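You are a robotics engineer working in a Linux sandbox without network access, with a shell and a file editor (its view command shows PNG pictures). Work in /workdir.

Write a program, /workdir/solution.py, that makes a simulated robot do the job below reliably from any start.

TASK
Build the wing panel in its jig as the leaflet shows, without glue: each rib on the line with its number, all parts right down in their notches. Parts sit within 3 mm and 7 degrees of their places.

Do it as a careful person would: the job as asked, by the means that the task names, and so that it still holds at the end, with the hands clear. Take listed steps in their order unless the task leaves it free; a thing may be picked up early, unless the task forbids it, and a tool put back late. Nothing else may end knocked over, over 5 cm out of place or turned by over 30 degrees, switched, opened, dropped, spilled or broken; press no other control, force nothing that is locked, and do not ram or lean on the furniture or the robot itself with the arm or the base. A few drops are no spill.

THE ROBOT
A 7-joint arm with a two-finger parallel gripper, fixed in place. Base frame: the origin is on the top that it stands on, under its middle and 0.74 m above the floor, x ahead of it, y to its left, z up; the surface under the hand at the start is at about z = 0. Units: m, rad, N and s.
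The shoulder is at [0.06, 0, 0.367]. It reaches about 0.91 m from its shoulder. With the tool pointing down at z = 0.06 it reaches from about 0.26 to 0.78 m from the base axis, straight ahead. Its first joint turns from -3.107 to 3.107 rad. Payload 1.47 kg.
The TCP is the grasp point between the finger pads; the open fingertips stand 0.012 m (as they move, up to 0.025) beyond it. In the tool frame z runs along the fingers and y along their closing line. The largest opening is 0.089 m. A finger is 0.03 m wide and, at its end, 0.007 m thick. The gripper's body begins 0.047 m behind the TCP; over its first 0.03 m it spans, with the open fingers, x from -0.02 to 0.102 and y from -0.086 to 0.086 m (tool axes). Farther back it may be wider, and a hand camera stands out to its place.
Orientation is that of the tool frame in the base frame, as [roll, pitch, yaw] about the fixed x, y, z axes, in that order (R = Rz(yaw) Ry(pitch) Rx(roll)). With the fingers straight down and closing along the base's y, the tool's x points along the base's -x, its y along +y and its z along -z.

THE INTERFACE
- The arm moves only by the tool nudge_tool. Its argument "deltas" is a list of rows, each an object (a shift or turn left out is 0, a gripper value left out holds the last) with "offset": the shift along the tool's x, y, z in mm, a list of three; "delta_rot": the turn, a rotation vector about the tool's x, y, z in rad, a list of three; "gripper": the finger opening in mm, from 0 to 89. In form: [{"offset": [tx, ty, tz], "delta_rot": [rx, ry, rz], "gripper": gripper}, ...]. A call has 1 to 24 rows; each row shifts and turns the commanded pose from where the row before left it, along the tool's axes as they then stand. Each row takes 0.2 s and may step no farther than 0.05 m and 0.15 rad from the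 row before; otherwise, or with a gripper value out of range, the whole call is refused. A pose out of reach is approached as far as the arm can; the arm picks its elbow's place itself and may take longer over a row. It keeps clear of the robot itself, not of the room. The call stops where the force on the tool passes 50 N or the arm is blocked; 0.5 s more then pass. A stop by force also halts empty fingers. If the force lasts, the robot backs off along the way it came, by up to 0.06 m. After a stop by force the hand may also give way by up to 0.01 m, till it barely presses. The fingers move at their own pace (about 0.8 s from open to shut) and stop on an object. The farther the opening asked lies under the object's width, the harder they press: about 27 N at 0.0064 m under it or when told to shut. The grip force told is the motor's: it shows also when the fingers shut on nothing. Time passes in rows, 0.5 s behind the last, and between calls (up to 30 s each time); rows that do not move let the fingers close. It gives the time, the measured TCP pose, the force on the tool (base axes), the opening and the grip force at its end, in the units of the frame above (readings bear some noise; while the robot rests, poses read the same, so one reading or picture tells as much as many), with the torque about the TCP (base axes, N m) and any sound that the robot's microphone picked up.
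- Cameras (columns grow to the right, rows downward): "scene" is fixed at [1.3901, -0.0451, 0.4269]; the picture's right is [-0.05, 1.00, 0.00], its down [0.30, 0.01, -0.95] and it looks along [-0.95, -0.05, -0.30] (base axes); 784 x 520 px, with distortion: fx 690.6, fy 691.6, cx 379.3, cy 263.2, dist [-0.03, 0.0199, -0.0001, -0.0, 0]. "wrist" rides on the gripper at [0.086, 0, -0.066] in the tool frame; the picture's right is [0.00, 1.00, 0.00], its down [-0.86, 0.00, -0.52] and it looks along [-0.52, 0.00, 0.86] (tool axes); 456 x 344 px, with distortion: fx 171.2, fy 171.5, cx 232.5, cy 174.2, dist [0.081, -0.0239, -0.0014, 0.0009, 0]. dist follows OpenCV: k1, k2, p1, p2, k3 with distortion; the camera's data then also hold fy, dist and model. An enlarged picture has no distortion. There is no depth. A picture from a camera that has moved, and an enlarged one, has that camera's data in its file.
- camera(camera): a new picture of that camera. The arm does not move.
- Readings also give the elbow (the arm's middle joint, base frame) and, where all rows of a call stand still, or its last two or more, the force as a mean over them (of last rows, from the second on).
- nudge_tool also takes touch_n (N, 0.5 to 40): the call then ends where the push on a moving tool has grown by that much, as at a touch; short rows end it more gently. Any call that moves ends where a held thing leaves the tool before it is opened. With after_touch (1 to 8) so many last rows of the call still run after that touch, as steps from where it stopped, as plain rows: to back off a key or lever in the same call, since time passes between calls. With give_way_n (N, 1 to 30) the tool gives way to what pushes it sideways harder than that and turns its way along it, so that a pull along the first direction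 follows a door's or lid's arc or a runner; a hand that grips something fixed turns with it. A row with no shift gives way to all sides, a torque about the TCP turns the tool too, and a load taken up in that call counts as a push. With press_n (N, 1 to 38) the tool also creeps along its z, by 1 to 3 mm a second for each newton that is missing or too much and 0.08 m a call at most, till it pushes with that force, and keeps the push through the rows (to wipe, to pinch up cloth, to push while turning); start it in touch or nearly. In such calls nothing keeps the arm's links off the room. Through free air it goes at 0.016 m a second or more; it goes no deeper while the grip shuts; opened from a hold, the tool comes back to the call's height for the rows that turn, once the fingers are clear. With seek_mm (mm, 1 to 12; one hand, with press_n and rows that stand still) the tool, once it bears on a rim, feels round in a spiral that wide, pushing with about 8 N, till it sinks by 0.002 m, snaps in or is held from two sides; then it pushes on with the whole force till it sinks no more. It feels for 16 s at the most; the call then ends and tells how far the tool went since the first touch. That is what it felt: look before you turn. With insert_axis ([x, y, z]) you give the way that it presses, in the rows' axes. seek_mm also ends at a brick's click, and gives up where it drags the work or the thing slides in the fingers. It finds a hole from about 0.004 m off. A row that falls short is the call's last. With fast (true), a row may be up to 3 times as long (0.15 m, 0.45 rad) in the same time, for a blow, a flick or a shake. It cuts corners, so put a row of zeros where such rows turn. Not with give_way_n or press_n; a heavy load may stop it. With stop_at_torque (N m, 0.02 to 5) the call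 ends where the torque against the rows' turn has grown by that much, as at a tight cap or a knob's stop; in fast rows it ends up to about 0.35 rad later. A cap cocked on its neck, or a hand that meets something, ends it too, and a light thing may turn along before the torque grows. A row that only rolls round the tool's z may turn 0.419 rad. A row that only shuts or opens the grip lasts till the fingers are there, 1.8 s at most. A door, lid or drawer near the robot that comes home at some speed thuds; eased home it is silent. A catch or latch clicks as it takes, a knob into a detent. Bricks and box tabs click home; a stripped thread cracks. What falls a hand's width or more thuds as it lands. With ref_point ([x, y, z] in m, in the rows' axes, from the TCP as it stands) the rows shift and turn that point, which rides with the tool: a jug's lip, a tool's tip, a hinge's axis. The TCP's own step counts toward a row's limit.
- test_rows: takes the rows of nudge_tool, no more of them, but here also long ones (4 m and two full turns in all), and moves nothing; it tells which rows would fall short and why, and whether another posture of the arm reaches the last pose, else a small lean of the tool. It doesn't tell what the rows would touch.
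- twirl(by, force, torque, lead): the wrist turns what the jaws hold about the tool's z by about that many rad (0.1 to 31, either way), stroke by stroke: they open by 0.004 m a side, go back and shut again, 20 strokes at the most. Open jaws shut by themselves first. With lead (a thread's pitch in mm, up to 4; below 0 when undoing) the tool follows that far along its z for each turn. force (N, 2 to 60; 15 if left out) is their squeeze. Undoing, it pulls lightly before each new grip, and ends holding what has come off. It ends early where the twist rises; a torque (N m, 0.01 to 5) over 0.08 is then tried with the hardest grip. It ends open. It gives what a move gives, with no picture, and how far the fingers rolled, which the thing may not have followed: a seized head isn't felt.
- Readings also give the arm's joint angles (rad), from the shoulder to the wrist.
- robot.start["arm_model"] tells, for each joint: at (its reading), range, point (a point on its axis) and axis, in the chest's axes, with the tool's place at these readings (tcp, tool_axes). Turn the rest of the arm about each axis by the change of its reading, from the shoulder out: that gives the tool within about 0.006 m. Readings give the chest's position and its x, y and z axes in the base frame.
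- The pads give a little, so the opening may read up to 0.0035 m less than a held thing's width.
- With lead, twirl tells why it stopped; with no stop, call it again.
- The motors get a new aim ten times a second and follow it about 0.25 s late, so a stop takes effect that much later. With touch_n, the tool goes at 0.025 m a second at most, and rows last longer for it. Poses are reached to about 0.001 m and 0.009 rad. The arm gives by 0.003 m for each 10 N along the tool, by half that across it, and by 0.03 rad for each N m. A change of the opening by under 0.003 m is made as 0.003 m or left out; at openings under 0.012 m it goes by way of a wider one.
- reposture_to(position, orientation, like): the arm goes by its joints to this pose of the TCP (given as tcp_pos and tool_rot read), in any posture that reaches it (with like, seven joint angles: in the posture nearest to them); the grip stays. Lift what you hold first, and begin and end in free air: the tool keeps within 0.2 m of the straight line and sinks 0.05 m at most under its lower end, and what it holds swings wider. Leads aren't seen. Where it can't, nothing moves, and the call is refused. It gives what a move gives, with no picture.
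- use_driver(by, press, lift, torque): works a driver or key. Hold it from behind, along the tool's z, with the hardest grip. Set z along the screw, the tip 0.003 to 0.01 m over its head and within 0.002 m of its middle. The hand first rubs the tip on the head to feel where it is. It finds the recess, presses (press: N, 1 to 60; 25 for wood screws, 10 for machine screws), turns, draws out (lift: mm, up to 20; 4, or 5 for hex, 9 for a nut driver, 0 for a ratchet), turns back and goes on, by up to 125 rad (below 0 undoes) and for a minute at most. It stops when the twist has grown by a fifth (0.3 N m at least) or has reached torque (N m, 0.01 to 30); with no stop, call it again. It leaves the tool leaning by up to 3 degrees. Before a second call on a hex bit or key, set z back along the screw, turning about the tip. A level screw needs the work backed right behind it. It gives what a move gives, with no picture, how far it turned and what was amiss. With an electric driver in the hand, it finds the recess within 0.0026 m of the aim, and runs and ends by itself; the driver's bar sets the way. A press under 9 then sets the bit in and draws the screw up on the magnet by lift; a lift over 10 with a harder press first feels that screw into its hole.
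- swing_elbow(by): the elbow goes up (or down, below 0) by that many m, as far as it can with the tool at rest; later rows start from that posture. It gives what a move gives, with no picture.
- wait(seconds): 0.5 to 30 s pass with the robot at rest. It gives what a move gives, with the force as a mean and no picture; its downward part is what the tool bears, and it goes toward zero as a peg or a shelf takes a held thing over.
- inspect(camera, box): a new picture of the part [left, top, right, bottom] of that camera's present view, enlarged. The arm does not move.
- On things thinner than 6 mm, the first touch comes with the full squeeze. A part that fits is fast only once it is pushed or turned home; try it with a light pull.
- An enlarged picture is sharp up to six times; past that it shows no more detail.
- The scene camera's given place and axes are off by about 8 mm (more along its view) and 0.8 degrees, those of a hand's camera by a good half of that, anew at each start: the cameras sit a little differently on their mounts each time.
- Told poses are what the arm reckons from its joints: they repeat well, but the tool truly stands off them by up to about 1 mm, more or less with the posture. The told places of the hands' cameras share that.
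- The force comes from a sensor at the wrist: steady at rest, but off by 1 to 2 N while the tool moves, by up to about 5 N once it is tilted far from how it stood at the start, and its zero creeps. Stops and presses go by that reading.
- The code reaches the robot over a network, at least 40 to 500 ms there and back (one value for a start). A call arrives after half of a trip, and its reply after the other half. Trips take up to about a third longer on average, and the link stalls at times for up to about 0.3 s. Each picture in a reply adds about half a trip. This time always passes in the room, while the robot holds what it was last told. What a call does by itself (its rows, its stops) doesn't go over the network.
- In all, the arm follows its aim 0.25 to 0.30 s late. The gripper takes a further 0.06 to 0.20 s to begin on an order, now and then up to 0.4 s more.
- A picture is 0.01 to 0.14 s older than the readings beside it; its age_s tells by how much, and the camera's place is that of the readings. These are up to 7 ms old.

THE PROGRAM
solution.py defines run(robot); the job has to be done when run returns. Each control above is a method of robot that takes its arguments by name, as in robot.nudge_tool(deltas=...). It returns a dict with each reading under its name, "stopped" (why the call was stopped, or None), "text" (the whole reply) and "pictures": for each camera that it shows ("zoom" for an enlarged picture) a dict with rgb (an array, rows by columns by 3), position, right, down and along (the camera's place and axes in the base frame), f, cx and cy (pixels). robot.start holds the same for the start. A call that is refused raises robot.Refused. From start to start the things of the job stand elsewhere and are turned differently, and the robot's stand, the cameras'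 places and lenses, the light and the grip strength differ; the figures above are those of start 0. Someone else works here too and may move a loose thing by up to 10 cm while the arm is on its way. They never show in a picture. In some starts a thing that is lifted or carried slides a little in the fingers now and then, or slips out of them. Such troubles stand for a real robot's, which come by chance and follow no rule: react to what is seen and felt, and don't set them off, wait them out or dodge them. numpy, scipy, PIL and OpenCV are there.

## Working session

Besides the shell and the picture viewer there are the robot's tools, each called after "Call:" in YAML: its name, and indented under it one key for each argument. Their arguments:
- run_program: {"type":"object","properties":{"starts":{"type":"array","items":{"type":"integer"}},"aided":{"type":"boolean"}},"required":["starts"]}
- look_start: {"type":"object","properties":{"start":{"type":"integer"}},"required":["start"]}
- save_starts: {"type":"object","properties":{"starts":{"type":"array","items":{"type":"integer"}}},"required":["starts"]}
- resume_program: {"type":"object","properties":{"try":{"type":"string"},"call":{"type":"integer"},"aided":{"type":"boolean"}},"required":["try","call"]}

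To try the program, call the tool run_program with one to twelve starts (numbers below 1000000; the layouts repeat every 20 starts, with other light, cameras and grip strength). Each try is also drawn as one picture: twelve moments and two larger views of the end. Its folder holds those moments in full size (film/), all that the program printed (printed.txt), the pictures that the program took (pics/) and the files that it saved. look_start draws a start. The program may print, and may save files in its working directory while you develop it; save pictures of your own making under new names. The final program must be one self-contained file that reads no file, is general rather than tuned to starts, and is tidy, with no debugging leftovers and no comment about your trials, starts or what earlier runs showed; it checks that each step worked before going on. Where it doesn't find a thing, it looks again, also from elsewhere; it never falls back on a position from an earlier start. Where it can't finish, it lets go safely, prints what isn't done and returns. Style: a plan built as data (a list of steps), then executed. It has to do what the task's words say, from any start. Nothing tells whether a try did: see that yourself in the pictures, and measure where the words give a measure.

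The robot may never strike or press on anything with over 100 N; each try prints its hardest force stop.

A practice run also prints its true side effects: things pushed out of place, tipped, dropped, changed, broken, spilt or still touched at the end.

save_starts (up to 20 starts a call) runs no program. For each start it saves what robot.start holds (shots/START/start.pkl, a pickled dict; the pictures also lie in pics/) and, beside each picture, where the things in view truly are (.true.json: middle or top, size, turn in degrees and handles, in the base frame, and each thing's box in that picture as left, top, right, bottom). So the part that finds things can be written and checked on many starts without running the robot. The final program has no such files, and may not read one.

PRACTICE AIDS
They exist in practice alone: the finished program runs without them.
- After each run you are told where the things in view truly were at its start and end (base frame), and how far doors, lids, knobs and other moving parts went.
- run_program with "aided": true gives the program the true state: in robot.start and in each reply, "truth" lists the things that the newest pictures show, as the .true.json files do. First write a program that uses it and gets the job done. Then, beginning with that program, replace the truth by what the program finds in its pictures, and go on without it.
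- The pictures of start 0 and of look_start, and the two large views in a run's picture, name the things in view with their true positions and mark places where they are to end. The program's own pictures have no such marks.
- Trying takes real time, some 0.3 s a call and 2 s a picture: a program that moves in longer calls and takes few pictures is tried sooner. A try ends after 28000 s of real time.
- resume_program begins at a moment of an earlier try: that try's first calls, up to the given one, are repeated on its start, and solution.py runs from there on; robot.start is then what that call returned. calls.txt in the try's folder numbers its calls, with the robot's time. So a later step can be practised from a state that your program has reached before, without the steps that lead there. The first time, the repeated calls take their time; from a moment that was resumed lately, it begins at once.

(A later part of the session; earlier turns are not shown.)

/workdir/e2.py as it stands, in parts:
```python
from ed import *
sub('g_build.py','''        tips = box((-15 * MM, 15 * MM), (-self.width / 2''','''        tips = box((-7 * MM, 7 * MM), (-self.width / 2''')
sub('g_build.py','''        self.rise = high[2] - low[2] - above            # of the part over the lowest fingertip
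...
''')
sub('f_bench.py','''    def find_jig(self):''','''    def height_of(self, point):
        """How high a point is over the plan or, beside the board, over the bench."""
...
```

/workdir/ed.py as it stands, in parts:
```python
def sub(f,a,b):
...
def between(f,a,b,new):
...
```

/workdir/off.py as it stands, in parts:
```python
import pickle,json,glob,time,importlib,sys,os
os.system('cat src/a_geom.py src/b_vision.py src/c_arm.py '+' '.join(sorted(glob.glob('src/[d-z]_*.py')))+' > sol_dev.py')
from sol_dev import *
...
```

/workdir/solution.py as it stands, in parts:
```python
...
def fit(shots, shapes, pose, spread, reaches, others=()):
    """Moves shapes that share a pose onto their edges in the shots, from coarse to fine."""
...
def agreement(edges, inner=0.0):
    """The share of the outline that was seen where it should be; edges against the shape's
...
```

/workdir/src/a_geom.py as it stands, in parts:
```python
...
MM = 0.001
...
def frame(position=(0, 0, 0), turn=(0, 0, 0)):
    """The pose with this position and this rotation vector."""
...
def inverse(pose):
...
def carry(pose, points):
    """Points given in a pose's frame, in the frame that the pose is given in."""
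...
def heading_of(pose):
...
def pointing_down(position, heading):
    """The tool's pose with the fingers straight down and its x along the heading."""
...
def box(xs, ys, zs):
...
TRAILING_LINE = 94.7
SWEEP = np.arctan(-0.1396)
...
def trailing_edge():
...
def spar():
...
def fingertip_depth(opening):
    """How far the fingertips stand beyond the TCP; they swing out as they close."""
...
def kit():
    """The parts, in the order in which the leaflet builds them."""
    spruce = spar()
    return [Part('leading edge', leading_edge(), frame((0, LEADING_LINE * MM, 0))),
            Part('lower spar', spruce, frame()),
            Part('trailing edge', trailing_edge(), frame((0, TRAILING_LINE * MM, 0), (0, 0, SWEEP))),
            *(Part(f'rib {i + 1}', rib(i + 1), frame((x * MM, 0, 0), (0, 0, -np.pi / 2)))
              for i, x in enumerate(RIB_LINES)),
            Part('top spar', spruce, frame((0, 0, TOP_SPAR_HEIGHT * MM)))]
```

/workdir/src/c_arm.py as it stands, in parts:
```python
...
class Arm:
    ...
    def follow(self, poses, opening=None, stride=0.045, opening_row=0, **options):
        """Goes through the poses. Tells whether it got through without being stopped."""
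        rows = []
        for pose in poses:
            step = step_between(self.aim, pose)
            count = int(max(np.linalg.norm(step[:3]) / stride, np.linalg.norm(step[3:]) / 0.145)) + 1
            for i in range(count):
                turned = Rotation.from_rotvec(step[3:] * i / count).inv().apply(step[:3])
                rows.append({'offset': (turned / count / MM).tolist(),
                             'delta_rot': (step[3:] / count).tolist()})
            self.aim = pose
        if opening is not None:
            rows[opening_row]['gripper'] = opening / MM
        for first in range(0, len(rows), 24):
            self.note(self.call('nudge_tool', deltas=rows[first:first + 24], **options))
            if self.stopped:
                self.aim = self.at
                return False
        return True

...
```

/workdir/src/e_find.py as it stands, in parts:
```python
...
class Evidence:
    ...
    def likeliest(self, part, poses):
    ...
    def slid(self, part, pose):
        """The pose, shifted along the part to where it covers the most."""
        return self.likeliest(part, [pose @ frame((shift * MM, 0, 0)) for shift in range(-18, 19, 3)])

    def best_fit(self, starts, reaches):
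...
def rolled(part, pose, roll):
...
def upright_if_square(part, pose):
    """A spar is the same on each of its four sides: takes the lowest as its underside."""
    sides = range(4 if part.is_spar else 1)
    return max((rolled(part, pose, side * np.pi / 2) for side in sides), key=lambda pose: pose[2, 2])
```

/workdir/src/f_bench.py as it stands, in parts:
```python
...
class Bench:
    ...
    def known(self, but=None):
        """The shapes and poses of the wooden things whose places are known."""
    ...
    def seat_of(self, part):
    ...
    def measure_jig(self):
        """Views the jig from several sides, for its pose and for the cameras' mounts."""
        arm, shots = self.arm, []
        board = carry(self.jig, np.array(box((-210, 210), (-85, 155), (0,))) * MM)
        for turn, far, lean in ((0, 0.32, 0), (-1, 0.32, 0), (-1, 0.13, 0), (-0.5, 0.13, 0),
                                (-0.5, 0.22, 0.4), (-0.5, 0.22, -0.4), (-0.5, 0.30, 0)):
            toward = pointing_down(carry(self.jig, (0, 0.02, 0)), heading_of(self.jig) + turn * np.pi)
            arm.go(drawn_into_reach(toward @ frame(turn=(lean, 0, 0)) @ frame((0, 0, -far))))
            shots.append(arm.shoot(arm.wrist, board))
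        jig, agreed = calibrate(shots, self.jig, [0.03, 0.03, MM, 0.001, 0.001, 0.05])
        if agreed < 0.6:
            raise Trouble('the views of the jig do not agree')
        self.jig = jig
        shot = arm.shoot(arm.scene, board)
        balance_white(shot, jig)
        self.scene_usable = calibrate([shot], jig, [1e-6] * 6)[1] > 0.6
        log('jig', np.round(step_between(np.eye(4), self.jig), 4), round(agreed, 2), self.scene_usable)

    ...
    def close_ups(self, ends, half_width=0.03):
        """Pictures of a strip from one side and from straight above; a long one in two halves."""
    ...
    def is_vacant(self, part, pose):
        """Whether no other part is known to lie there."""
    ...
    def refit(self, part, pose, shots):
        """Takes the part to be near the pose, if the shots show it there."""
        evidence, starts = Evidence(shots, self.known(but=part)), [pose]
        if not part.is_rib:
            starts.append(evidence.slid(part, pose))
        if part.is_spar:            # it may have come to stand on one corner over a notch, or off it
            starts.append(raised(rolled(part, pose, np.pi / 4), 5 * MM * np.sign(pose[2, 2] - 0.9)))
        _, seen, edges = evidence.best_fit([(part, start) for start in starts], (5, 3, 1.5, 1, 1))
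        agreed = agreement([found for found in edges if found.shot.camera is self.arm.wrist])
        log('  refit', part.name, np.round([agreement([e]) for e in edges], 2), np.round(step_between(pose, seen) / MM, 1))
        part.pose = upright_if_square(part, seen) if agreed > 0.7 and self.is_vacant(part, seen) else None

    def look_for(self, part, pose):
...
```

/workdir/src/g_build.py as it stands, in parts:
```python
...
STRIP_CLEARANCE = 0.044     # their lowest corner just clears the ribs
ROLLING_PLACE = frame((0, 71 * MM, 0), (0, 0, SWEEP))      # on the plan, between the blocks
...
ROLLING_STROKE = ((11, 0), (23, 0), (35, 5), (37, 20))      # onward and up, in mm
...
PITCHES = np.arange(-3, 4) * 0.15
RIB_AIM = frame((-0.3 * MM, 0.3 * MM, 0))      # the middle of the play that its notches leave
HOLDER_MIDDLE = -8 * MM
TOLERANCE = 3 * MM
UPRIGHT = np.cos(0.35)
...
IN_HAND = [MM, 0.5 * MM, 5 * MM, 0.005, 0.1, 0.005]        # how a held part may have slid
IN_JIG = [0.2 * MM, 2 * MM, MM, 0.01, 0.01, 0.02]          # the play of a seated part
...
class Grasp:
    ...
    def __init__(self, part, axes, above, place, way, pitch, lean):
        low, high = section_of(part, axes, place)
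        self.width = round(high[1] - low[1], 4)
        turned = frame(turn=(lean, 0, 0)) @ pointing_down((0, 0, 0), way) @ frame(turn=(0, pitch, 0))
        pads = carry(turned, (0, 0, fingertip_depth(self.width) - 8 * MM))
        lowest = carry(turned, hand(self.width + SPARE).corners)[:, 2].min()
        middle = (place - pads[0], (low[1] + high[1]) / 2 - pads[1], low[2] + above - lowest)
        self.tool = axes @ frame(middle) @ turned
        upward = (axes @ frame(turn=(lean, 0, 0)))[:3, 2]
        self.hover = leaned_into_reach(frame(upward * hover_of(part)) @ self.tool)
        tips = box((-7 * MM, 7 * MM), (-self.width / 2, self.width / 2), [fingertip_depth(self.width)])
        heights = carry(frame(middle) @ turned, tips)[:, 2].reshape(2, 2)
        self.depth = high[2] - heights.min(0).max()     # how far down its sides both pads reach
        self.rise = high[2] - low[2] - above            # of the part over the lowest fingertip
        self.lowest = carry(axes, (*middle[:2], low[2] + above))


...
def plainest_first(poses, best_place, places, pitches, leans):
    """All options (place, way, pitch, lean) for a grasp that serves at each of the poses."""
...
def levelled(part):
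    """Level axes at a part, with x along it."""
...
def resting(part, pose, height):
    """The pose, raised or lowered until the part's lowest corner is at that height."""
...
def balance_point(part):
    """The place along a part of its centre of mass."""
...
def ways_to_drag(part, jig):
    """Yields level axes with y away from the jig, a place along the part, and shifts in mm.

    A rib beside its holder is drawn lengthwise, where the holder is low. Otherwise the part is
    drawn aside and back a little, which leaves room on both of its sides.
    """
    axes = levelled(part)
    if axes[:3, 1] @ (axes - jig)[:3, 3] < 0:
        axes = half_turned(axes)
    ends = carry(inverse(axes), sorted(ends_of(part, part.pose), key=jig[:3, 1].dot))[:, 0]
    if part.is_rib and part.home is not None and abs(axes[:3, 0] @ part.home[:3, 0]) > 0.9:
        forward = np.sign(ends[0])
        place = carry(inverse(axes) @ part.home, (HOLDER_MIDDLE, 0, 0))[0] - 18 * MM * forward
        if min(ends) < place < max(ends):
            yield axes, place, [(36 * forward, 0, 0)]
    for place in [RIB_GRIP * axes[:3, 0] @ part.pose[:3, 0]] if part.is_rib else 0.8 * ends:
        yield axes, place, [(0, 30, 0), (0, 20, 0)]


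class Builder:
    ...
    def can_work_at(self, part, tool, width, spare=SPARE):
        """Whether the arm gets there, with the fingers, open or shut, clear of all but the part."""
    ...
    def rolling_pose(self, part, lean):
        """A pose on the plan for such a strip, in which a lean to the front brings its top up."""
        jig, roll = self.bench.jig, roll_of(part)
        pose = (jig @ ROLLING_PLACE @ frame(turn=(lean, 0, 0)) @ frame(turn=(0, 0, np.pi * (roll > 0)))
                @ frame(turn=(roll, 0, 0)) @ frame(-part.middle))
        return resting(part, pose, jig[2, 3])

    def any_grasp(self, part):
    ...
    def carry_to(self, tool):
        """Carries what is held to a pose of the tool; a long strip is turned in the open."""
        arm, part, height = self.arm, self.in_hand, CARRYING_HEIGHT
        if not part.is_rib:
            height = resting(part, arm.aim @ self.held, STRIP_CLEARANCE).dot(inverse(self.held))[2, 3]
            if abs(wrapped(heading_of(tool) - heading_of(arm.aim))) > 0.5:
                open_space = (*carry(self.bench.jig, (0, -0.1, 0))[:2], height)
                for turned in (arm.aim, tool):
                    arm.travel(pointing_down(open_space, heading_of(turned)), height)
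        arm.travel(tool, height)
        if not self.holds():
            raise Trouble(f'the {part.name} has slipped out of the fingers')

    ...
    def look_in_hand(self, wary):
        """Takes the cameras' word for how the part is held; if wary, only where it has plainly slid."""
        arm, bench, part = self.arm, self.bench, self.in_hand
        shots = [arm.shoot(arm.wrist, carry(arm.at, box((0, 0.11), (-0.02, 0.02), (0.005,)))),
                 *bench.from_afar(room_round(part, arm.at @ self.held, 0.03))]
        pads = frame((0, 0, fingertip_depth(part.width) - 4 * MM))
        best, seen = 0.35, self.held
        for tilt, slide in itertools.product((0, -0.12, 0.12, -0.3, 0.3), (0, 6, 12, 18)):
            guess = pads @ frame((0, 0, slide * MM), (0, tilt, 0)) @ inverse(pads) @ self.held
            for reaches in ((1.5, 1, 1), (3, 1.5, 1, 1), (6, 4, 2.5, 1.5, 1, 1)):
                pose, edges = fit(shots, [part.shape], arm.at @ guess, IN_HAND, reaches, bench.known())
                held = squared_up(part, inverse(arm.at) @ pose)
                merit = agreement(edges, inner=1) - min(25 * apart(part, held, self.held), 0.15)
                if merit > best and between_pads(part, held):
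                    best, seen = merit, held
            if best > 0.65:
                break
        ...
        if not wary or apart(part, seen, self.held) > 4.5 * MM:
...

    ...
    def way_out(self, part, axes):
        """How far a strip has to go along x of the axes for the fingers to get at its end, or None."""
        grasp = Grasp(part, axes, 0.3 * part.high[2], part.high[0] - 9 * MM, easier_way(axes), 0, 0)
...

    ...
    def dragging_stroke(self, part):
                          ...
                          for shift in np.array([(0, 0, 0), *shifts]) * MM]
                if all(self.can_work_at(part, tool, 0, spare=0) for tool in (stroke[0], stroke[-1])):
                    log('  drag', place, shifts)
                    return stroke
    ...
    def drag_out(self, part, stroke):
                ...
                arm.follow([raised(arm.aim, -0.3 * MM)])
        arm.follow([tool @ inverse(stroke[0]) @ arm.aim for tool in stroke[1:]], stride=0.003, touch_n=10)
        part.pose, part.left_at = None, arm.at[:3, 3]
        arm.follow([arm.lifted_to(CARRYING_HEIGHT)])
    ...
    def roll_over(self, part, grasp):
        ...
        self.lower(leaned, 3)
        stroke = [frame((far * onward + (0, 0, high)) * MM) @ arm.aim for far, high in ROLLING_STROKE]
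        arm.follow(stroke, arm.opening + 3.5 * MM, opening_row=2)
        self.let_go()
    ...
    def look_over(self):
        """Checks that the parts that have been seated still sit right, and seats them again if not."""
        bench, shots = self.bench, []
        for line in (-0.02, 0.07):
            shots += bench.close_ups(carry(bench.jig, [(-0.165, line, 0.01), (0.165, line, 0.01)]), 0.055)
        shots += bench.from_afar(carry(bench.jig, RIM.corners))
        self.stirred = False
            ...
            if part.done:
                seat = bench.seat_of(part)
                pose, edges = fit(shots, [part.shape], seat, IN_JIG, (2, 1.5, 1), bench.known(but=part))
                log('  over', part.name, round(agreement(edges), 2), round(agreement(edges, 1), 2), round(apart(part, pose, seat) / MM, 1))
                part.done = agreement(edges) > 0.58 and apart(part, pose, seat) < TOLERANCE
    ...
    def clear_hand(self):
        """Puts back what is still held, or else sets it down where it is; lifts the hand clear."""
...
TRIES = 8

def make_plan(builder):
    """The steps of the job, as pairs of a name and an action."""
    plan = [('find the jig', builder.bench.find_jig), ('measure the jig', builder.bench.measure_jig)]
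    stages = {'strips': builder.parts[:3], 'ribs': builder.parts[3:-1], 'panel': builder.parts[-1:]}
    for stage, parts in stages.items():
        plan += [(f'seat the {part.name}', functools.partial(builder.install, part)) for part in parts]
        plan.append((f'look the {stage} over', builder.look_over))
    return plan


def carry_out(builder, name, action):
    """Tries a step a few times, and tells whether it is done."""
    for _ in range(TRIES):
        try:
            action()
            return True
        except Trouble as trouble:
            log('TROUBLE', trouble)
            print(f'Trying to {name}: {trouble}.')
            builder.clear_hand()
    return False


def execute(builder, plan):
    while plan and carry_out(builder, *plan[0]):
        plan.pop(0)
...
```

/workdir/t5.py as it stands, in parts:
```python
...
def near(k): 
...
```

```bash
cd /workdir && python3 - <<'E'
from ed import *
sub('a_geom.py',"""    spruce = spar()
""","""    spruce = spar()
    swept = frame((0, TRAILING_LINE * MM, 0), (0, 0, SWEEP))
""")
sub('a_geom.py',"trailing_edge(), frame((0, TRAILING_LINE * MM, 0), (0, 0, SWEEP))),","trailing_edge(), swept),")
sub('c_arm.py',"""            count = int(max(np.linalg.norm(step[:3]) / stride, np.linalg.norm(step[3:]) / 0.145)) + 1
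""","""            shift, turn = np.linalg.norm(step[:3]), np.linalg.norm(step[3:])
            count = int(max(shift / stride, turn / 0.145)) + 1
""")
sub('e_find.py',"""        return self.likeliest(part, [pose @ frame((shift * MM, 0, 0)) for shift in range(-18, 19, 3)])
""","""        shifts = np.arange(-18, 19, 3) * MM
        return self.likeliest(part, [pose @ frame((shift, 0, 0)) for shift in shifts])
""")
sub('e_find.py',"""    sides = range(4 if part.is_spar else 1)
    return max((rolled(part, pose, side * np.pi / 2) for side in sides), key=lambda pose: pose[2, 2])
""","""    rolls = np.arange(4 if part.is_spar else 1) * np.pi / 2
    return max((rolled(part, pose, roll) for roll in rolls), key=lambda pose: pose[2, 2])
""")
sub('f_bench.py',"""            toward = pointing_down(carry(self.jig, (0, 0.02, 0)), heading_of(self.jig) + turn * np.pi)
""","""            toward = pointing_down(middle, heading_of(self.jig) + turn * np.pi)
""")
sub('f_bench.py',"""        arm, shots = self.arm, []
        board =""","""        arm, shots, middle = self.arm, [], carry(self.jig, (0, 0.02, 0))
        board =""")
sub('f_bench.py',"        if part.is_spar:            # it may have come to stand on one corner over a notch, or off it","        if part.is_spar:            # it may have come to stand on a corner over a notch, or off it")
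sub('f_bench.py',"""        part.pose = upright_if_square(part, seen) if agreed > 0.7 and self.is_vacant(part, seen) else None
""","""        found = agreed > 0.7 and self.is_vacant(part, seen)
        part.pose = upright_if_square(part, seen) if found else None
""")
sub('f_bench.py',"agreement([found for found in edges if found.shot.camera is self.arm.wrist])","agreement([near for near in edges if near.shot.camera is self.arm.wrist])")
g='g_build.py'
sub(g,"""        turned = frame(turn=(lean, 0, 0)) @ pointing_down((0, 0, 0), way) @ frame(turn=(0, pitch, 0))
""","""        leaned = frame(turn=(lean, 0, 0))
        turned = leaned @ pointing_down((0, 0, 0), way) @ frame(turn=(0, pitch, 0))
""")
sub(g,"(axes @ frame(turn=(lean, 0, 0)))[:3, 2]","(axes @ leaned)[:3, 2]")
sub(g,"""        tips = box((-7 * MM, 7 * MM), (-self.width / 2, self.width / 2), [fingertip_depth(self.width)])
""","""        tips = box((-7 * MM, 7 * MM), (-self.width / 2, self.width / 2),
                   [fingertip_depth(self.width)])
""")
sub(g,"""        pose = (jig @ ROLLING_PLACE @ frame(turn=(lean, 0, 0)) @ frame(turn=(0, 0, np.pi * (roll > 0)))
                @ frame(turn=(roll, 0, 0)) @ frame(-part.middle))
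""","""        pose = (jig @ ROLLING_PLACE @ frame(turn=(lean, 0, 0))
                @ frame(turn=(0, 0, np.pi * (roll > 0)))
                @ frame(turn=(roll, 0, 0)) @ frame(-part.middle))
""")
sub(g,"""        axes = levelled(part)
        places = np.arange(part.low[0] + 8 * MM, part.high[0] - 8 * MM, 5 * MM) * np.hypot(*part.pose[:2, 0])
        options = plainest_first([axes], balance_point(part), places, PITCHES, np.arange(-5, 6) * 0.04)
        for above in np.array([-5, 0, 2, 5, 10, 14, 18]) * MM if part.is_rib else [0.3 * part.high[2]]:
""","""        axes, leans = levelled(part), np.arange(-5, 6) * 0.04
        places = np.arange(part.low[0] + 8 * MM, part.high[0] - 8 * MM, 5 * MM)
        places *= np.hypot(*part.pose[:2, 0])
        options = plainest_first([axes], balance_point(part), places, PITCHES, leans)
        heights = np.array([-5, 0, 2, 5, 10, 14, 18]) * MM if part.is_rib else [0.3 * part.high[2]]
        for above in heights:
""")
sub(g,"""            height = resting(part, arm.aim @ self.held, STRIP_CLEARANCE).dot(inverse(self.held))[2, 3]
""","""            clear = resting(part, arm.aim @ self.held, STRIP_CLEARANCE)
            height = (clear @ inverse(self.held))[2, 3]
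""")
sub(g,'''"""Takes the cameras' word for how the part is held; if wary, only where it has plainly slid."""''','''"""Takes the cameras' word for how the part is held; if wary, only if it has slid far."""''')
sub(g,"""                pose, edges = fit(shots, [part.shape], arm.at @ guess, IN_HAND, reaches, bench.known())
""","""                pose, edges = fit(shots, [part.shape], arm.at @ guess, IN_HAND, reaches,
                                  bench.known())
""")
sub(g,'''"""How far a strip has to go along x of the axes for the fingers to get at its end, or None."""''','''"""How far a strip must go along x of the axes for its end to be grasped, or None."""''')
sub(g,"""                if all(self.can_work_at(part, tool, 0, spare=0) for tool in (stroke[0], stroke[-1])):
""","""                if all(self.can_work_at(part, stroke[end], 0, spare=0) for end in (0, -1)):
""")
sub(g,"""        arm.follow([tool @ inverse(stroke[0]) @ arm.aim for tool in stroke[1:]], stride=0.003, touch_n=10)
""","""        pressed = inverse(stroke[0]) @ arm.aim
        arm.follow([tool @ pressed for tool in stroke[1:]], stride=0.003, touch_n=10)
""")
sub(g,"""        stroke = [frame((far * onward + (0, 0, high)) * MM) @ arm.aim for far, high in ROLLING_STROKE]
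""","""        stroke = [frame((far * onward + (0, 0, up)) * MM) @ arm.aim for far, up in ROLLING_STROKE]
""")
sub(g,'''"""Checks that the parts that have been seated still sit right, and seats them again if not."""''','''"""Checks that the seated parts still sit right, and seats them again if not."""''')
sub(g,"""            shots += bench.close_ups(carry(bench.jig, [(-0.165, line, 0.01), (0.165, line, 0.01)]), 0.055)
""","""            ends = carry(bench.jig, [(-0.165, line, 0.01), (0.165, line, 0.01)])
            shots += bench.close_ups(ends, 0.055)
""")
sub(g,"""                seat = bench.seat_of(part)
                pose, edges = fit(shots, [part.shape], seat, IN_JIG, (2, 1.5, 1), bench.known(but=part))
""","""                seat, others = bench.seat_of(part), bench.known(but=part)
                pose, edges = fit(shots, [part.shape], seat, IN_JIG, (2, 1.5, 1), others)
""")
between(g,'def make_plan','def execute','''def make_plan(builder):
    """The steps of the job, as pairs of a name and an action."""
    bench, parts = builder.bench, builder.parts
    plan = [('find the jig', bench.find_jig), ('measure the jig', bench.measure_jig)]
    for name, stage in (('strips', parts[:3]), ('ribs', parts[3:-1]), ('panel', parts[-1:])):
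        for part in stage:
            plan.append((f'seat the {part.name}', functools.partial(builder.install, part)))
        plan.append((f'look the {name} over', builder.look_over))
    return plan


def carry_out(builder, name, action):
    """Tries a step a few times, and tells whether it is done."""
    for _ in range(TRIES):
        try:
            action()
            return True
        except (Trouble, ValueError, cv2.error) as trouble:     # the latter from a useless picture
            log('TROUBLE', repr(trouble))
            print(f'Trying to {name}: {trouble}.')
            builder.clear_hand()
    return False


''')
sub(g,"""HOLDER_MIDDLE = -8 * MM
""","""HOLDER_MIDDLE = -8 * MM     # along a rib that stands in its holder
""")
sub(g,"      # the middle of the play that its notches leave","      # from its seat to the middle of its play")
E
python3 mk_final.py && python3 -c "import solution"; awk 'length>100{print FNR": "length": "$0}' solution.py; cp solution.py final_a.py
```

```text
1757 lines; longest 100 ; over 100: 0
[]
```

Call:
run_program:
  starts: [210,211,212,213,214,215,216,217,218,219]

```text
start 210: the program ran to its end; ended at 730 s after 465 calls; force stops 0; side effects: none; picture: runs/062_start210/film.png
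truly, at the start (base frame, m): leading edge middle [0.625, -0.037, 0.019], turned 137.0 degrees; trailing edge middle [0.55, -0.116, 0.018], turned 137.0 degrees; spruce spar middle [0.6, -0.063, 0.016], turned 137.0 degrees; spruce spar middle [0.575, -0.09, 0.016], turned 137.0 degrees; wing rib middle [0.682, -0.389, 0.019], turned 135.0 degrees; wing rib middle [0.28, 0.042, 0.019], turned 132.0 degrees; wing rib middle [0.71, -0.409, 0.019], turned 135.0 degrees; wing rib middle [0.64, -0.334, 0.019], turned 135.0 degrees; wing rib middle [0.241, 0.099, 0.019], turned 132.0 degrees; wing rib middle [0.668, -0.354, 0.019], turned 135.0 degrees; wing rib middle [0.313, 0.027, 0.019], turned 132.0 degrees; wing rib middle [0.27, 0.079, 0.019], turned 132.0 degrees; rib holder middle [0.28, 0.065, 0.007], turned 132.0 degrees; stick rest middle [0.588, -0.077, 0.006], turned 137.0 degrees
truly, at the end (base frame, m): leading edge middle [0.512, -0.147, 0.019], turned 135.0 degrees; trailing edge middle [0.414, -0.244, 0.018], turned 127.0 degrees; spruce spar middle [0.481, -0.176, 0.033], turned 135.0 degrees; spruce spar middle [0.482, -0.177, 0.016], turned 135.0 degrees; wing rib middle [0.56, -0.306, 0.025], turned 135.0 degrees; wing rib middle [0.533, -0.274, 0.025], turned 135.0 degrees; wing rib middle [0.505, -0.242, 0.025], turned 135.0 degrees; wing rib middle [0.478, -0.211, 0.025], turned 135.0 degrees; wing rib middle [0.45, -0.179, 0.025], turned 135.0 degrees; wing rib middle [0.422, -0.147, 0.025], turned 135.0 degrees; wing rib middle [0.395, -0.116, 0.025], turned 135.0 degrees; wing rib middle [0.367, -0.084, 0.025], turned 135.0 degrees; leaflet middle [0.285, -0.38, 0.133], turned 128.0 degrees; stick rest middle [0.588, -0.077, 0.006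], turned 137.0 degrees; rib holder middle [0.685, -0.367, 0.007], turned 135.0 degrees; rib holder middle [0.281, 0.064, 0.007], turned 132.0 degrees
The wing panel is built.

start 211: the program ran to its end; ended at 555 s after 434 calls; force stops 0; side effects: none; picture: runs/062_start211/film.png
truly, at the start (base frame, m): leading edge middle [0.636, -0.032, 0.019], turned 132.0 degrees; trailing edge middle [0.556, -0.104, 0.018], turned 132.0 degrees; spruce spar middle [0.609, -0.056, 0.016], turned 132.0 degrees; spruce spar middle [0.583, -0.08, 0.016], turned 132.0 degrees; wing rib middle [0.682, -0.389, 0.019], turned 135.0 degrees; wing rib middle [0.28, 0.004, 0.019], turned 127.0 degrees; wing rib middle [0.71, -0.409, 0.019], turned 135.0 degrees; wing rib middle [0.64, -0.334, 0.019], turned 135.0 degrees; wing rib middle [0.246, 0.064, 0.019], turned 127.0 degrees; wing rib middle [0.668, -0.354, 0.019], turned 135.0 degrees; wing rib middle [0.312, -0.014, 0.019], turned 127.0 degrees; wing rib middle [0.273, 0.042, 0.019], turned 127.0 degrees; leaflet middle [0.249, -0.394, 0.133], turned 131.0 degrees; rib holder middle [0.282, 0.027, 0.007], turned 127.0 degrees; stick rest middle [0.596, -0.068, 0.006], turned 132.0 degrees
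truly, at the end (base frame, m): leading edge middle [0.511, -0.146, 0.019], turned 135.0 degrees; trailing edge middle [0.414, -0.243, 0.018], turned 127.0 degrees; spruce spar middle [0.482, -0.176, 0.033], turned 135.0 degrees; spruce spar middle [0.481, -0.176, 0.016], turned 135.0 degrees; wing rib middle [0.56, -0.305, 0.025], turned 135.0 degrees; wing rib middle [0.532, -0.273, 0.025], turned 135.0 degrees; wing rib middle [0.504, -0.242, 0.025], turned 135.0 degrees; wing rib middle [0.477, -0.21, 0.025], turned 135.0 degrees; wing rib middle [0.449, -0.178, 0.025], turned 135.0 degrees; wing rib middle [0.422, -0.147, 0.025], turned 135.0 degrees; wing rib middle [0.394, -0.115, 0.025], turned 135.0 degrees; wing rib middle [0.367, -0.083, 0.025], turned 135.0 degrees; leaflet middle [0.249, -0.394, 0.133], turned 131.0 degrees; stick rest middle [0.596, -0.068, 0.006], turned 132.0 degrees; rib holder middle [0.683, -0.364, 0.007], turned 136.0 degrees; rib holder middle [0.281, 0.027, 0.007], turned 127.0 degrees
The wing panel is built.

start 212: the program ran to its end; ended at 633 s after 428 calls; force stops 0; side effects: none; picture: runs/062_start212/film.png
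truly, at the start (base frame, m): leading edge middle [0.511, 0.021, 0.019], turned 139.0 degrees; trailing edge middle [0.44, -0.06, 0.018], turned 139.0 degrees; spruce spar middle [0.487, -0.006, 0.016], turned 139.0 degrees; spruce spar middle [0.464, -0.033, 0.016], turned 139.0 degrees; wing rib middle [0.569, -0.359, 0.019], turned 133.0 degrees; wing rib middle [0.227, 0.08, 0.019], turned 110.0 degrees; wing rib middle [0.596, -0.38, 0.019], turned 133.0 degrees; wing rib middle [0.529, -0.304, 0.019], turned 133.0 degrees; wing rib middle [0.212, 0.147, 0.019], turned 110.0 degrees; wing rib middle [0.556, -0.324, 0.019], turned 133.0 degrees; wing rib middle [0.253, 0.054, 0.019], turned 110.0 degrees; wing rib middle [0.232, 0.118, 0.019], turned 110.0 degrees; stick rest middle [0.475, -0.019, 0.006], turned 139.0 degrees; rib holder middle [0.57, -0.334, 0.007], turned 133.0 degrees; leaflet middle [0.184, -0.354, 0.133], turned 149.0 degrees; black test lead middle [0.675, -0.483, 0.003]
truly, at the end (base frame, m): leading edge middle [0.405, -0.111, 0.019], turned 135.0 degrees; trailing edge middle [0.308, -0.208, 0.018], turned 127.0 degrees; spruce spar middle [0.375, -0.141, 0.033], turned 135.0 degrees; spruce spar middle [0.375, -0.141, 0.016], turned 135.0 degrees; wing rib middle [0.454, -0.27, 0.025], turned 135.0 degrees; wing rib middle [0.426, -0.239, 0.025], turned 135.0 degrees; wing rib middle [0.398, -0.207, 0.025], turned 135.0 degrees; wing rib middle [0.371, -0.175, 0.025], turned 135.0 degrees; wing rib middle [0.343, -0.143, 0.025], turned 135.0 degrees; wing rib middle [0.315, -0.112, 0.025], turned 135.0 degrees; wing rib middle [0.287, -0.08, 0.025], turned 135.0 degrees; wing rib middle [0.259, -0.048, 0.025], turned 135.0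 degrees; leaflet middle [0.184, -0.354, 0.133], turned 149.0 degrees; stick rest middle [0.475, -0.019, 0.006], turned 139.0 degrees; rib holder middle [0.571, -0.335, 0.007], turned 133.0 degrees; rib holder middle [0.236, 0.101, 0.007], turned 111.0 degrees
The wing panel is built.

start 213: the program ran to its end; ended at 688 s after 451 calls; force stops 0; side effects: none; picture: runs/062_start213/film.png
truly, at the start (base frame, m): leading edge middle [0.498, -0.226, 0.019], turned 120.0 degrees; trailing edge middle [0.476, -0.024, 0.018], turned 134.0 degrees; spruce spar middle [0.527, 0.026, 0.016], turned 134.0 degrees; spruce spar middle [0.502, 0.001, 0.016], turned 134.0 degrees; wing rib middle [0.682, -0.389, 0.019], turned 135.0 degrees; wing rib middle [0.264, 0.004, 0.019], turned 109.0 degrees; wing rib middle [0.71, -0.409, 0.019], turned 135.0 degrees; wing rib middle [0.64, -0.334, 0.019], turned 135.0 degrees; wing rib middle [0.25, 0.071, 0.019], turned 109.0 degrees; wing rib middle [0.668, -0.354, 0.019], turned 135.0 degrees; wing rib middle [0.289, -0.023, 0.019], turned 109.0 degrees; wing rib middle [0.269, 0.042, 0.019], turned 109.0 degrees; leaflet middle [0.322, -0.363, 0.133], turned 140.0 degrees; glue bottle middle [0.439, -0.65, 0.088], turned 155.0 degrees; rib holder middle [0.272, 0.025, 0.007], turned 109.0 degrees
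truly, at the end (base frame, m): leading edge middle [0.512, -0.147, 0.019], turned 135.0 degrees; trailing edge middle [0.414, -0.244, 0.018], turned 127.0 degrees; spruce spar middle [0.482, -0.177, 0.033], turned 135.0 degrees; spruce spar middle [0.481, -0.177, 0.016], turned 135.0 degrees; wing rib middle [0.559, -0.307, 0.025], turned 135.0 degrees; wing rib middle [0.532, -0.275, 0.025], turned 135.0 degrees; wing rib middle [0.504, -0.243, 0.025], turned 135.0 degrees; wing rib middle [0.477, -0.211, 0.025], turned 135.0 degrees; wing rib middle [0.449, -0.179, 0.025], turned 135.0 degrees; wing rib middle [0.421, -0.148, 0.025], turned 135.0 degrees; wing rib middle [0.394, -0.115, 0.025], turned 135.0 degrees; wing rib middle [0.367, -0.084, 0.025], turned 135.0 degrees; leaflet middle [0.322, -0.363, 0.133], turned 140.0 degrees; rib holder middle [0.686, -0.367, 0.007], turned 134.0 degrees; rib holder middle [0.273, 0.023, 0.007], turned 110.0 degrees; stick rest middle [0.515, 0.013, 0.006], turned 134.0 degrees
The wing panel is built.

start 214: the program ran to its end; ended at 639 s after 473 calls; force stops 0; side effects: none; picture: runs/062_start214/film.png
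truly, at the start (base frame, m): leading edge middle [0.492, -0.024, 0.019], turned 135.0 degrees; trailing edge middle [0.415, -0.1, 0.018], turned 135.0 degrees; spruce spar middle [0.466, -0.049, 0.016], turned 135.0 degrees; spruce spar middle [0.44, -0.074, 0.016], turned 135.0 degrees; wing rib middle [0.547, -0.373, 0.019], turned 137.0 degrees; wing rib middle [0.243, 0.1, 0.019], turned 141.0 degrees; wing rib middle [0.576, -0.392, 0.019], turned 137.0 degrees; wing rib middle [0.504, -0.319, 0.019], turned 137.0 degrees; wing rib middle [0.196, 0.15, 0.019], turned 141.0 degrees; wing rib middle [0.532, -0.339, 0.019], turned 137.0 degrees; wing rib middle [0.279, 0.09, 0.019], turned 141.0 degrees; wing rib middle [0.228, 0.135, 0.019], turned 141.0 degrees; leaflet middle [0.136, -0.392, 0.133], turned 121.0 degrees; glue bottle middle [0.297, -0.65, 0.088], turned 155.0 degrees; rib holder middle [0.547, -0.348, 0.007], turned 137.0 degrees
truly, at the end (base frame, m): leading edge middle [0.37, -0.146, 0.019], turned 135.0 degrees; trailing edge middle [0.272, -0.244, 0.018], turned 127.0 degrees; spruce spar middle [0.339, -0.176, 0.033], turned 135.0 degrees; spruce spar middle [0.34, -0.177, 0.016], turned 135.0 degrees; wing rib middle [0.418, -0.306, 0.025], turned 135.0 degrees; wing rib middle [0.391, -0.274, 0.025], turned 135.0 degrees; wing rib middle [0.363, -0.243, 0.025], turned 135.0 degrees; wing rib middle [0.335, -0.211, 0.025], turned 135.0 degrees; wing rib middle [0.307, -0.179, 0.025], turned 135.0 degrees; wing rib middle [0.28, -0.148, 0.025], turned 135.0 degrees; wing rib middle [0.252, -0.116, 0.025], turned 135.0 degrees; wing rib middle [0.224, -0.084, 0.025], turned 135.0 degrees; leaflet middle [0.136, -0.392, 0.133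], turned 121.0 degrees; stick rest middle [0.453, -0.062, 0.006], turned 135.0 degrees; rib holder middle [0.548, -0.349, 0.007], turned 137.0 degrees; glue bottle middle [0.297, -0.65, 0.088], turned 155.0 degrees
Trying to seat the lower spar: stopped in row 4: the held thing left the tool; the commanded pose is now the measured one.
Trying to seat the lower spar: the lower spar has slipped out of the fingers.
The wing panel is built.

start 215: the program ran to its end; ended at 556 s after 445 calls; force stops 0; side effects: none; picture: runs/062_start215/film.png
truly, at the start (base frame, m): leading edge middle [0.667, -0.06, 0.019], turned 136.0 degrees; trailing edge middle [0.592, -0.138, 0.018], turned 136.0 degrees; spruce spar middle [0.642, -0.086, 0.016], turned 136.0 degrees; spruce spar middle [0.617, -0.112, 0.016], turned 136.0 degrees; wing rib middle [0.628, -0.438, 0.019], turned 141.0 degrees; wing rib middle [0.244, -0.005, 0.019], turned 102.0 degrees; wing rib middle [0.658, -0.455, 0.019], turned 141.0 degrees; wing rib middle [0.581, -0.388, 0.019], turned 141.0 degrees; wing rib middle [0.239, 0.064, 0.019], turned 102.0 degrees; wing rib middle [0.611, -0.405, 0.019], turned 141.0 degrees; wing rib middle [0.266, -0.035, 0.019], turned 102.0 degrees; wing rib middle [0.255, 0.032, 0.019], turned 102.0 degrees; rib holder middle [0.256, 0.015, 0.007], turned 102.0 degrees; stick rest middle [0.63, -0.099, 0.006], turned 136.0 degrees
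truly, at the end (base frame, m): leading edge middle [0.511, -0.146, 0.019], turned 135.0 degrees; trailing edge middle [0.414, -0.243, 0.018], turned 127.0 degrees; spruce spar middle [0.482, -0.176, 0.033], turned 135.0 degrees; spruce spar middle [0.481, -0.177, 0.016], turned 135.0 degrees; wing rib middle [0.56, -0.306, 0.025], turned 135.0 degrees; wing rib middle [0.532, -0.274, 0.025], turned 135.0 degrees; wing rib middle [0.505, -0.242, 0.025], turned 135.0 degrees; wing rib middle [0.477, -0.21, 0.025], turned 135.0 degrees; wing rib middle [0.449, -0.178, 0.025], turned 135.0 degrees; wing rib middle [0.422, -0.147, 0.025], turned 135.0 degrees; wing rib middle [0.394, -0.115, 0.025], turned 135.0 degrees; wing rib middle [0.366, -0.083, 0.025], turned 135.0 degrees; leaflet middle [0.29, -0.376, 0.133], turned 131.0 degrees; rib holder middle [0.627, -0.413, 0.007], turned 140.0 degrees; stick rest middle [0.63, -0.099, 0.006], turned 136.0 degrees; rib holder middle [0.256, 0.016, 0.007], turned 102.0 degrees
The wing panel is built.

start 216: the program ran to its end; ended at 526 s after 423 calls; force stops 0; side effects: none; picture: runs/062_start216/film.png
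truly, at the start (base frame, m): leading edge middle [0.561, -0.036, 0.019], turned 131.0 degrees; trailing edge middle [0.479, -0.107, 0.018], turned 131.0 degrees; spruce spar middle [0.534, -0.06, 0.016], turned 131.0 degrees; spruce spar middle [0.506, -0.083, 0.016], turned 131.0 degrees; wing rib middle [0.622, -0.373, 0.019], turned 141.0 degrees; wing rib middle [0.283, 0.093, 0.019], turned 143.0 degrees; wing rib middle [0.652, -0.389, 0.019], turned 141.0 degrees; wing rib middle [0.574, -0.324, 0.019], turned 141.0 degrees; wing rib middle [0.234, 0.141, 0.019], turned 143.0 degrees; wing rib middle [0.605, -0.34, 0.019], turned 141.0 degrees; wing rib middle [0.319, 0.084, 0.019], turned 143.0 degrees; wing rib middle [0.267, 0.127, 0.019], turned 143.0 degrees; stick rest middle [0.52, -0.071, 0.006], turned 131.0 degrees; rib holder middle [0.279, 0.115, 0.007], turned 143.0 degrees
truly, at the end (base frame, m): leading edge middle [0.44, -0.146, 0.019], turned 135.0 degrees; trailing edge middle [0.343, -0.243, 0.018], turned 127.0 degrees; spruce spar middle [0.41, -0.177, 0.033], turned 135.0 degrees; spruce spar middle [0.41, -0.177, 0.016], turned 135.0 degrees; wing rib middle [0.488, -0.306, 0.025], turned 135.0 degrees; wing rib middle [0.461, -0.275, 0.025], turned 135.0 degrees; wing rib middle [0.433, -0.243, 0.025], turned 135.0 degrees; wing rib middle [0.405, -0.211, 0.025], turned 135.0 degrees; wing rib middle [0.378, -0.179, 0.025], turned 135.0 degrees; wing rib middle [0.35, -0.147, 0.025], turned 135.0 degrees; wing rib middle [0.323, -0.115, 0.025], turned 135.0 degrees; wing rib middle [0.295, -0.083, 0.025], turned 135.0 degrees; leaflet middle [0.23, -0.39, 0.133], turned 140.0 degrees; stick rest middle [0.52, -0.071, 0.006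], turned 131.0 degrees; rib holder middle [0.62, -0.348, 0.007], turned 141.0 degrees; glue bottle middle [0.368, -0.65, 0.088], turned 155.0 degrees
The wing panel is built.

start 217: the program ran to its end; ended at 650 s after 442 calls; force stops 0; side effects: none; picture: runs/062_start217/film.png
truly, at the start (base frame, m): leading edge middle [0.621, -0.013, 0.019], turned 134.0 degrees; trailing edge middle [0.544, -0.088, 0.018], turned 134.0 degrees; spruce spar middle [0.595, -0.038, 0.016], turned 134.0 degrees; spruce spar middle [0.57, -0.063, 0.016], turned 134.0 degrees; wing rib middle [0.682, -0.389, 0.019], turned 135.0 degrees; wing rib middle [0.237, 0.016, 0.019], turned 136.0 degrees; wing rib middle [0.71, -0.409, 0.019], turned 135.0 degrees; wing rib middle [0.64, -0.334, 0.019], turned 135.0 degrees; wing rib middle [0.194, 0.069, 0.019], turned 136.0 degrees; wing rib middle [0.668, -0.354, 0.019], turned 135.0 degrees; wing rib middle [0.272, 0.003, 0.019], turned 136.0 degrees; wing rib middle [0.225, 0.052, 0.019], turned 136.0 degrees; leaflet middle [0.292, -0.376, 0.133], turned 134.0 degrees; stick rest middle [0.583, -0.05, 0.006], turned 134.0 degrees; rib holder middle [0.236, 0.039, 0.007], turned 136.0 degrees; rib holder middle [0.683, -0.364, 0.007], turned 135.0 degrees
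truly, at the end (base frame, m): leading edge middle [0.511, -0.146, 0.019], turned 135.0 degrees; trailing edge middle [0.414, -0.243, 0.018], turned 127.0 degrees; spruce spar middle [0.482, -0.177, 0.033], turned 135.0 degrees; spruce spar middle [0.481, -0.176, 0.016], turned 135.0 degrees; wing rib middle [0.56, -0.305, 0.025], turned 135.0 degrees; wing rib middle [0.532, -0.273, 0.025], turned 135.0 degrees; wing rib middle [0.504, -0.242, 0.025], turned 135.0 degrees; wing rib middle [0.476, -0.21, 0.025], turned 135.0 degrees; wing rib middle [0.448, -0.178, 0.025], turned 135.0 degrees; wing rib middle [0.421, -0.147, 0.025], turned 135.0 degrees; wing rib middle [0.393, -0.115, 0.025], turned 135.0 degrees; wing rib middle [0.365, -0.083, 0.025], turned 135.0 degrees; leaflet middle [0.292, -0.376, 0.133], turned 134.0 degrees; stick rest middle [0.583, -0.05, 0.006], turned 134.0 degrees; rib holder middle [0.683, -0.365, 0.007], turned 135.0 degrees; rib holder middle [0.235, 0.039, 0.007], turned 136.0 degrees
Trying to seat the rib 3: something else comes up with the rib 3.
The wing panel is built.

start 218: the program ran to its end; ended at 712 s after 437 calls; force stops 0; side effects: none; picture: runs/062_start218/film.png
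truly, at the start (base frame, m): leading edge middle [0.629, -0.024, 0.019], turned 138.0 degrees; trailing edge middle [0.557, -0.104, 0.018], turned 138.0 degrees; spruce spar middle [0.605, -0.051, 0.016], turned 138.0 degrees; spruce spar middle [0.581, -0.078, 0.016], turned 138.0 degrees; wing rib middle [0.676, -0.392, 0.019], turned 132.0 degrees; wing rib middle [0.225, -0.033, 0.019], turned 115.0 degrees; wing rib middle [0.703, -0.413, 0.019], turned 132.0 degrees; wing rib middle [0.637, -0.335, 0.019], turned 132.0 degrees; wing rib middle [0.204, 0.032, 0.019], turned 115.0 degrees; wing rib middle [0.664, -0.357, 0.019], turned 132.0 degrees; wing rib middle [0.253, -0.058, 0.019], turned 115.0 degrees; wing rib middle [0.226, 0.005, 0.019], turned 115.0 degrees; stick rest middle [0.593, -0.064, 0.006], turned 138.0 degrees; rib holder middle [0.232, -0.011, 0.007], turned 115.0 degrees
truly, at the end (base frame, m): leading edge middle [0.512, -0.147, 0.019], turned 135.0 degrees; trailing edge middle [0.415, -0.244, 0.018], turned 127.0 degrees; spruce spar middle [0.482, -0.177, 0.033], turned 135.0 degrees; spruce spar middle [0.481, -0.177, 0.016], turned 135.0 degrees; wing rib middle [0.56, -0.306, 0.025], turned 135.0 degrees; wing rib middle [0.532, -0.274, 0.025], turned 135.0 degrees; wing rib middle [0.504, -0.242, 0.025], turned 135.0 degrees; wing rib middle [0.477, -0.211, 0.025], turned 135.0 degrees; wing rib middle [0.449, -0.179, 0.025], turned 135.0 degrees; wing rib middle [0.422, -0.148, 0.025], turned 135.0 degrees; wing rib middle [0.394, -0.116, 0.025], turned 135.0 degrees; wing rib middle [0.367, -0.084, 0.025], turned 135.0 degrees; leaflet middle [0.259, -0.384, 0.133], turned 142.0 degrees; stick rest middle [0.593,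 -0.064, 0.006], turned 138.0 degrees; rib holder middle [0.232, -0.012, 0.007], turned 115.0 degrees; rib holder middle [0.681, -0.371, 0.007], turned 131.0 degrees
The wing panel is built.

start 219: the program ran to its end; ended at 664 s after 438 calls; force stops 0; side effects: none; picture: runs/062_start219/film.png
truly, at the start (base frame, m): leading edge middle [0.613, -0.009, 0.019], turned 137.0 degrees; trailing edge middle [0.539, -0.088, 0.018], turned 137.0 degrees; spruce spar middle [0.588, -0.035, 0.016], turned 137.0 degrees; spruce spar middle [0.564, -0.061, 0.016], turned 137.0 degrees; wing rib middle [0.65, -0.348, 0.019], turned 138.0 degrees; wing rib middle [0.328, 0.106, 0.019], turned 125.0 degrees; wing rib middle [0.679, -0.367, 0.019], turned 138.0 degrees; wing rib middle [0.605, -0.296, 0.019], turned 138.0 degrees; wing rib middle [0.296, 0.167, 0.019], turned 125.0 degrees; wing rib middle [0.635, -0.315, 0.019], turned 138.0 degrees; wing rib middle [0.359, 0.086, 0.019], turned 125.0 degrees; wing rib middle [0.323, 0.144, 0.019], turned 125.0 degrees; leaflet middle [0.273, -0.341, 0.133], turned 132.0 degrees; rib holder middle [0.649, -0.324, 0.007], turned 138.0 degrees; stick rest middle [0.576, -0.048, 0.006], turned 137.0 degrees; glue bottle middle [0.403, -0.615, 0.088], turned 155.0 degrees
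truly, at the end (base frame, m): leading edge middle [0.476, -0.111, 0.019], turned 135.0 degrees; trailing edge middle [0.379, -0.209, 0.018], turned 127.0 degrees; spruce spar middle [0.445, -0.142, 0.033], turned 135.0 degrees; spruce spar middle [0.446, -0.142, 0.016], turned 135.0 degrees; wing rib middle [0.524, -0.272, 0.025], turned 135.0 degrees; wing rib middle [0.496, -0.24, 0.025], turned 135.0 degrees; wing rib middle [0.469, -0.208, 0.025], turned 135.0 degrees; wing rib middle [0.441, -0.176, 0.025], turned 135.0 degrees; wing rib middle [0.414, -0.145, 0.025], turned 135.0 degrees; wing rib middle [0.386, -0.113, 0.025], turned 135.0 degrees; wing rib middle [0.358, -0.081, 0.025], turned 135.0 degrees; wing rib middle [0.33, -0.048, 0.025], turned 135.0 degrees; leaflet middle [0.273, -0.341, 0.133], turned 132.0 degrees; stick rest middle [0.576, -0.048, 0.006], turned 137.0 degrees; rib holder middle [0.652, -0.326, 0.007], turned 136.0 degrees; glue bottle middle [0.403, -0.615, 0.088], turned 155.0 degrees
The wing panel is built.
```

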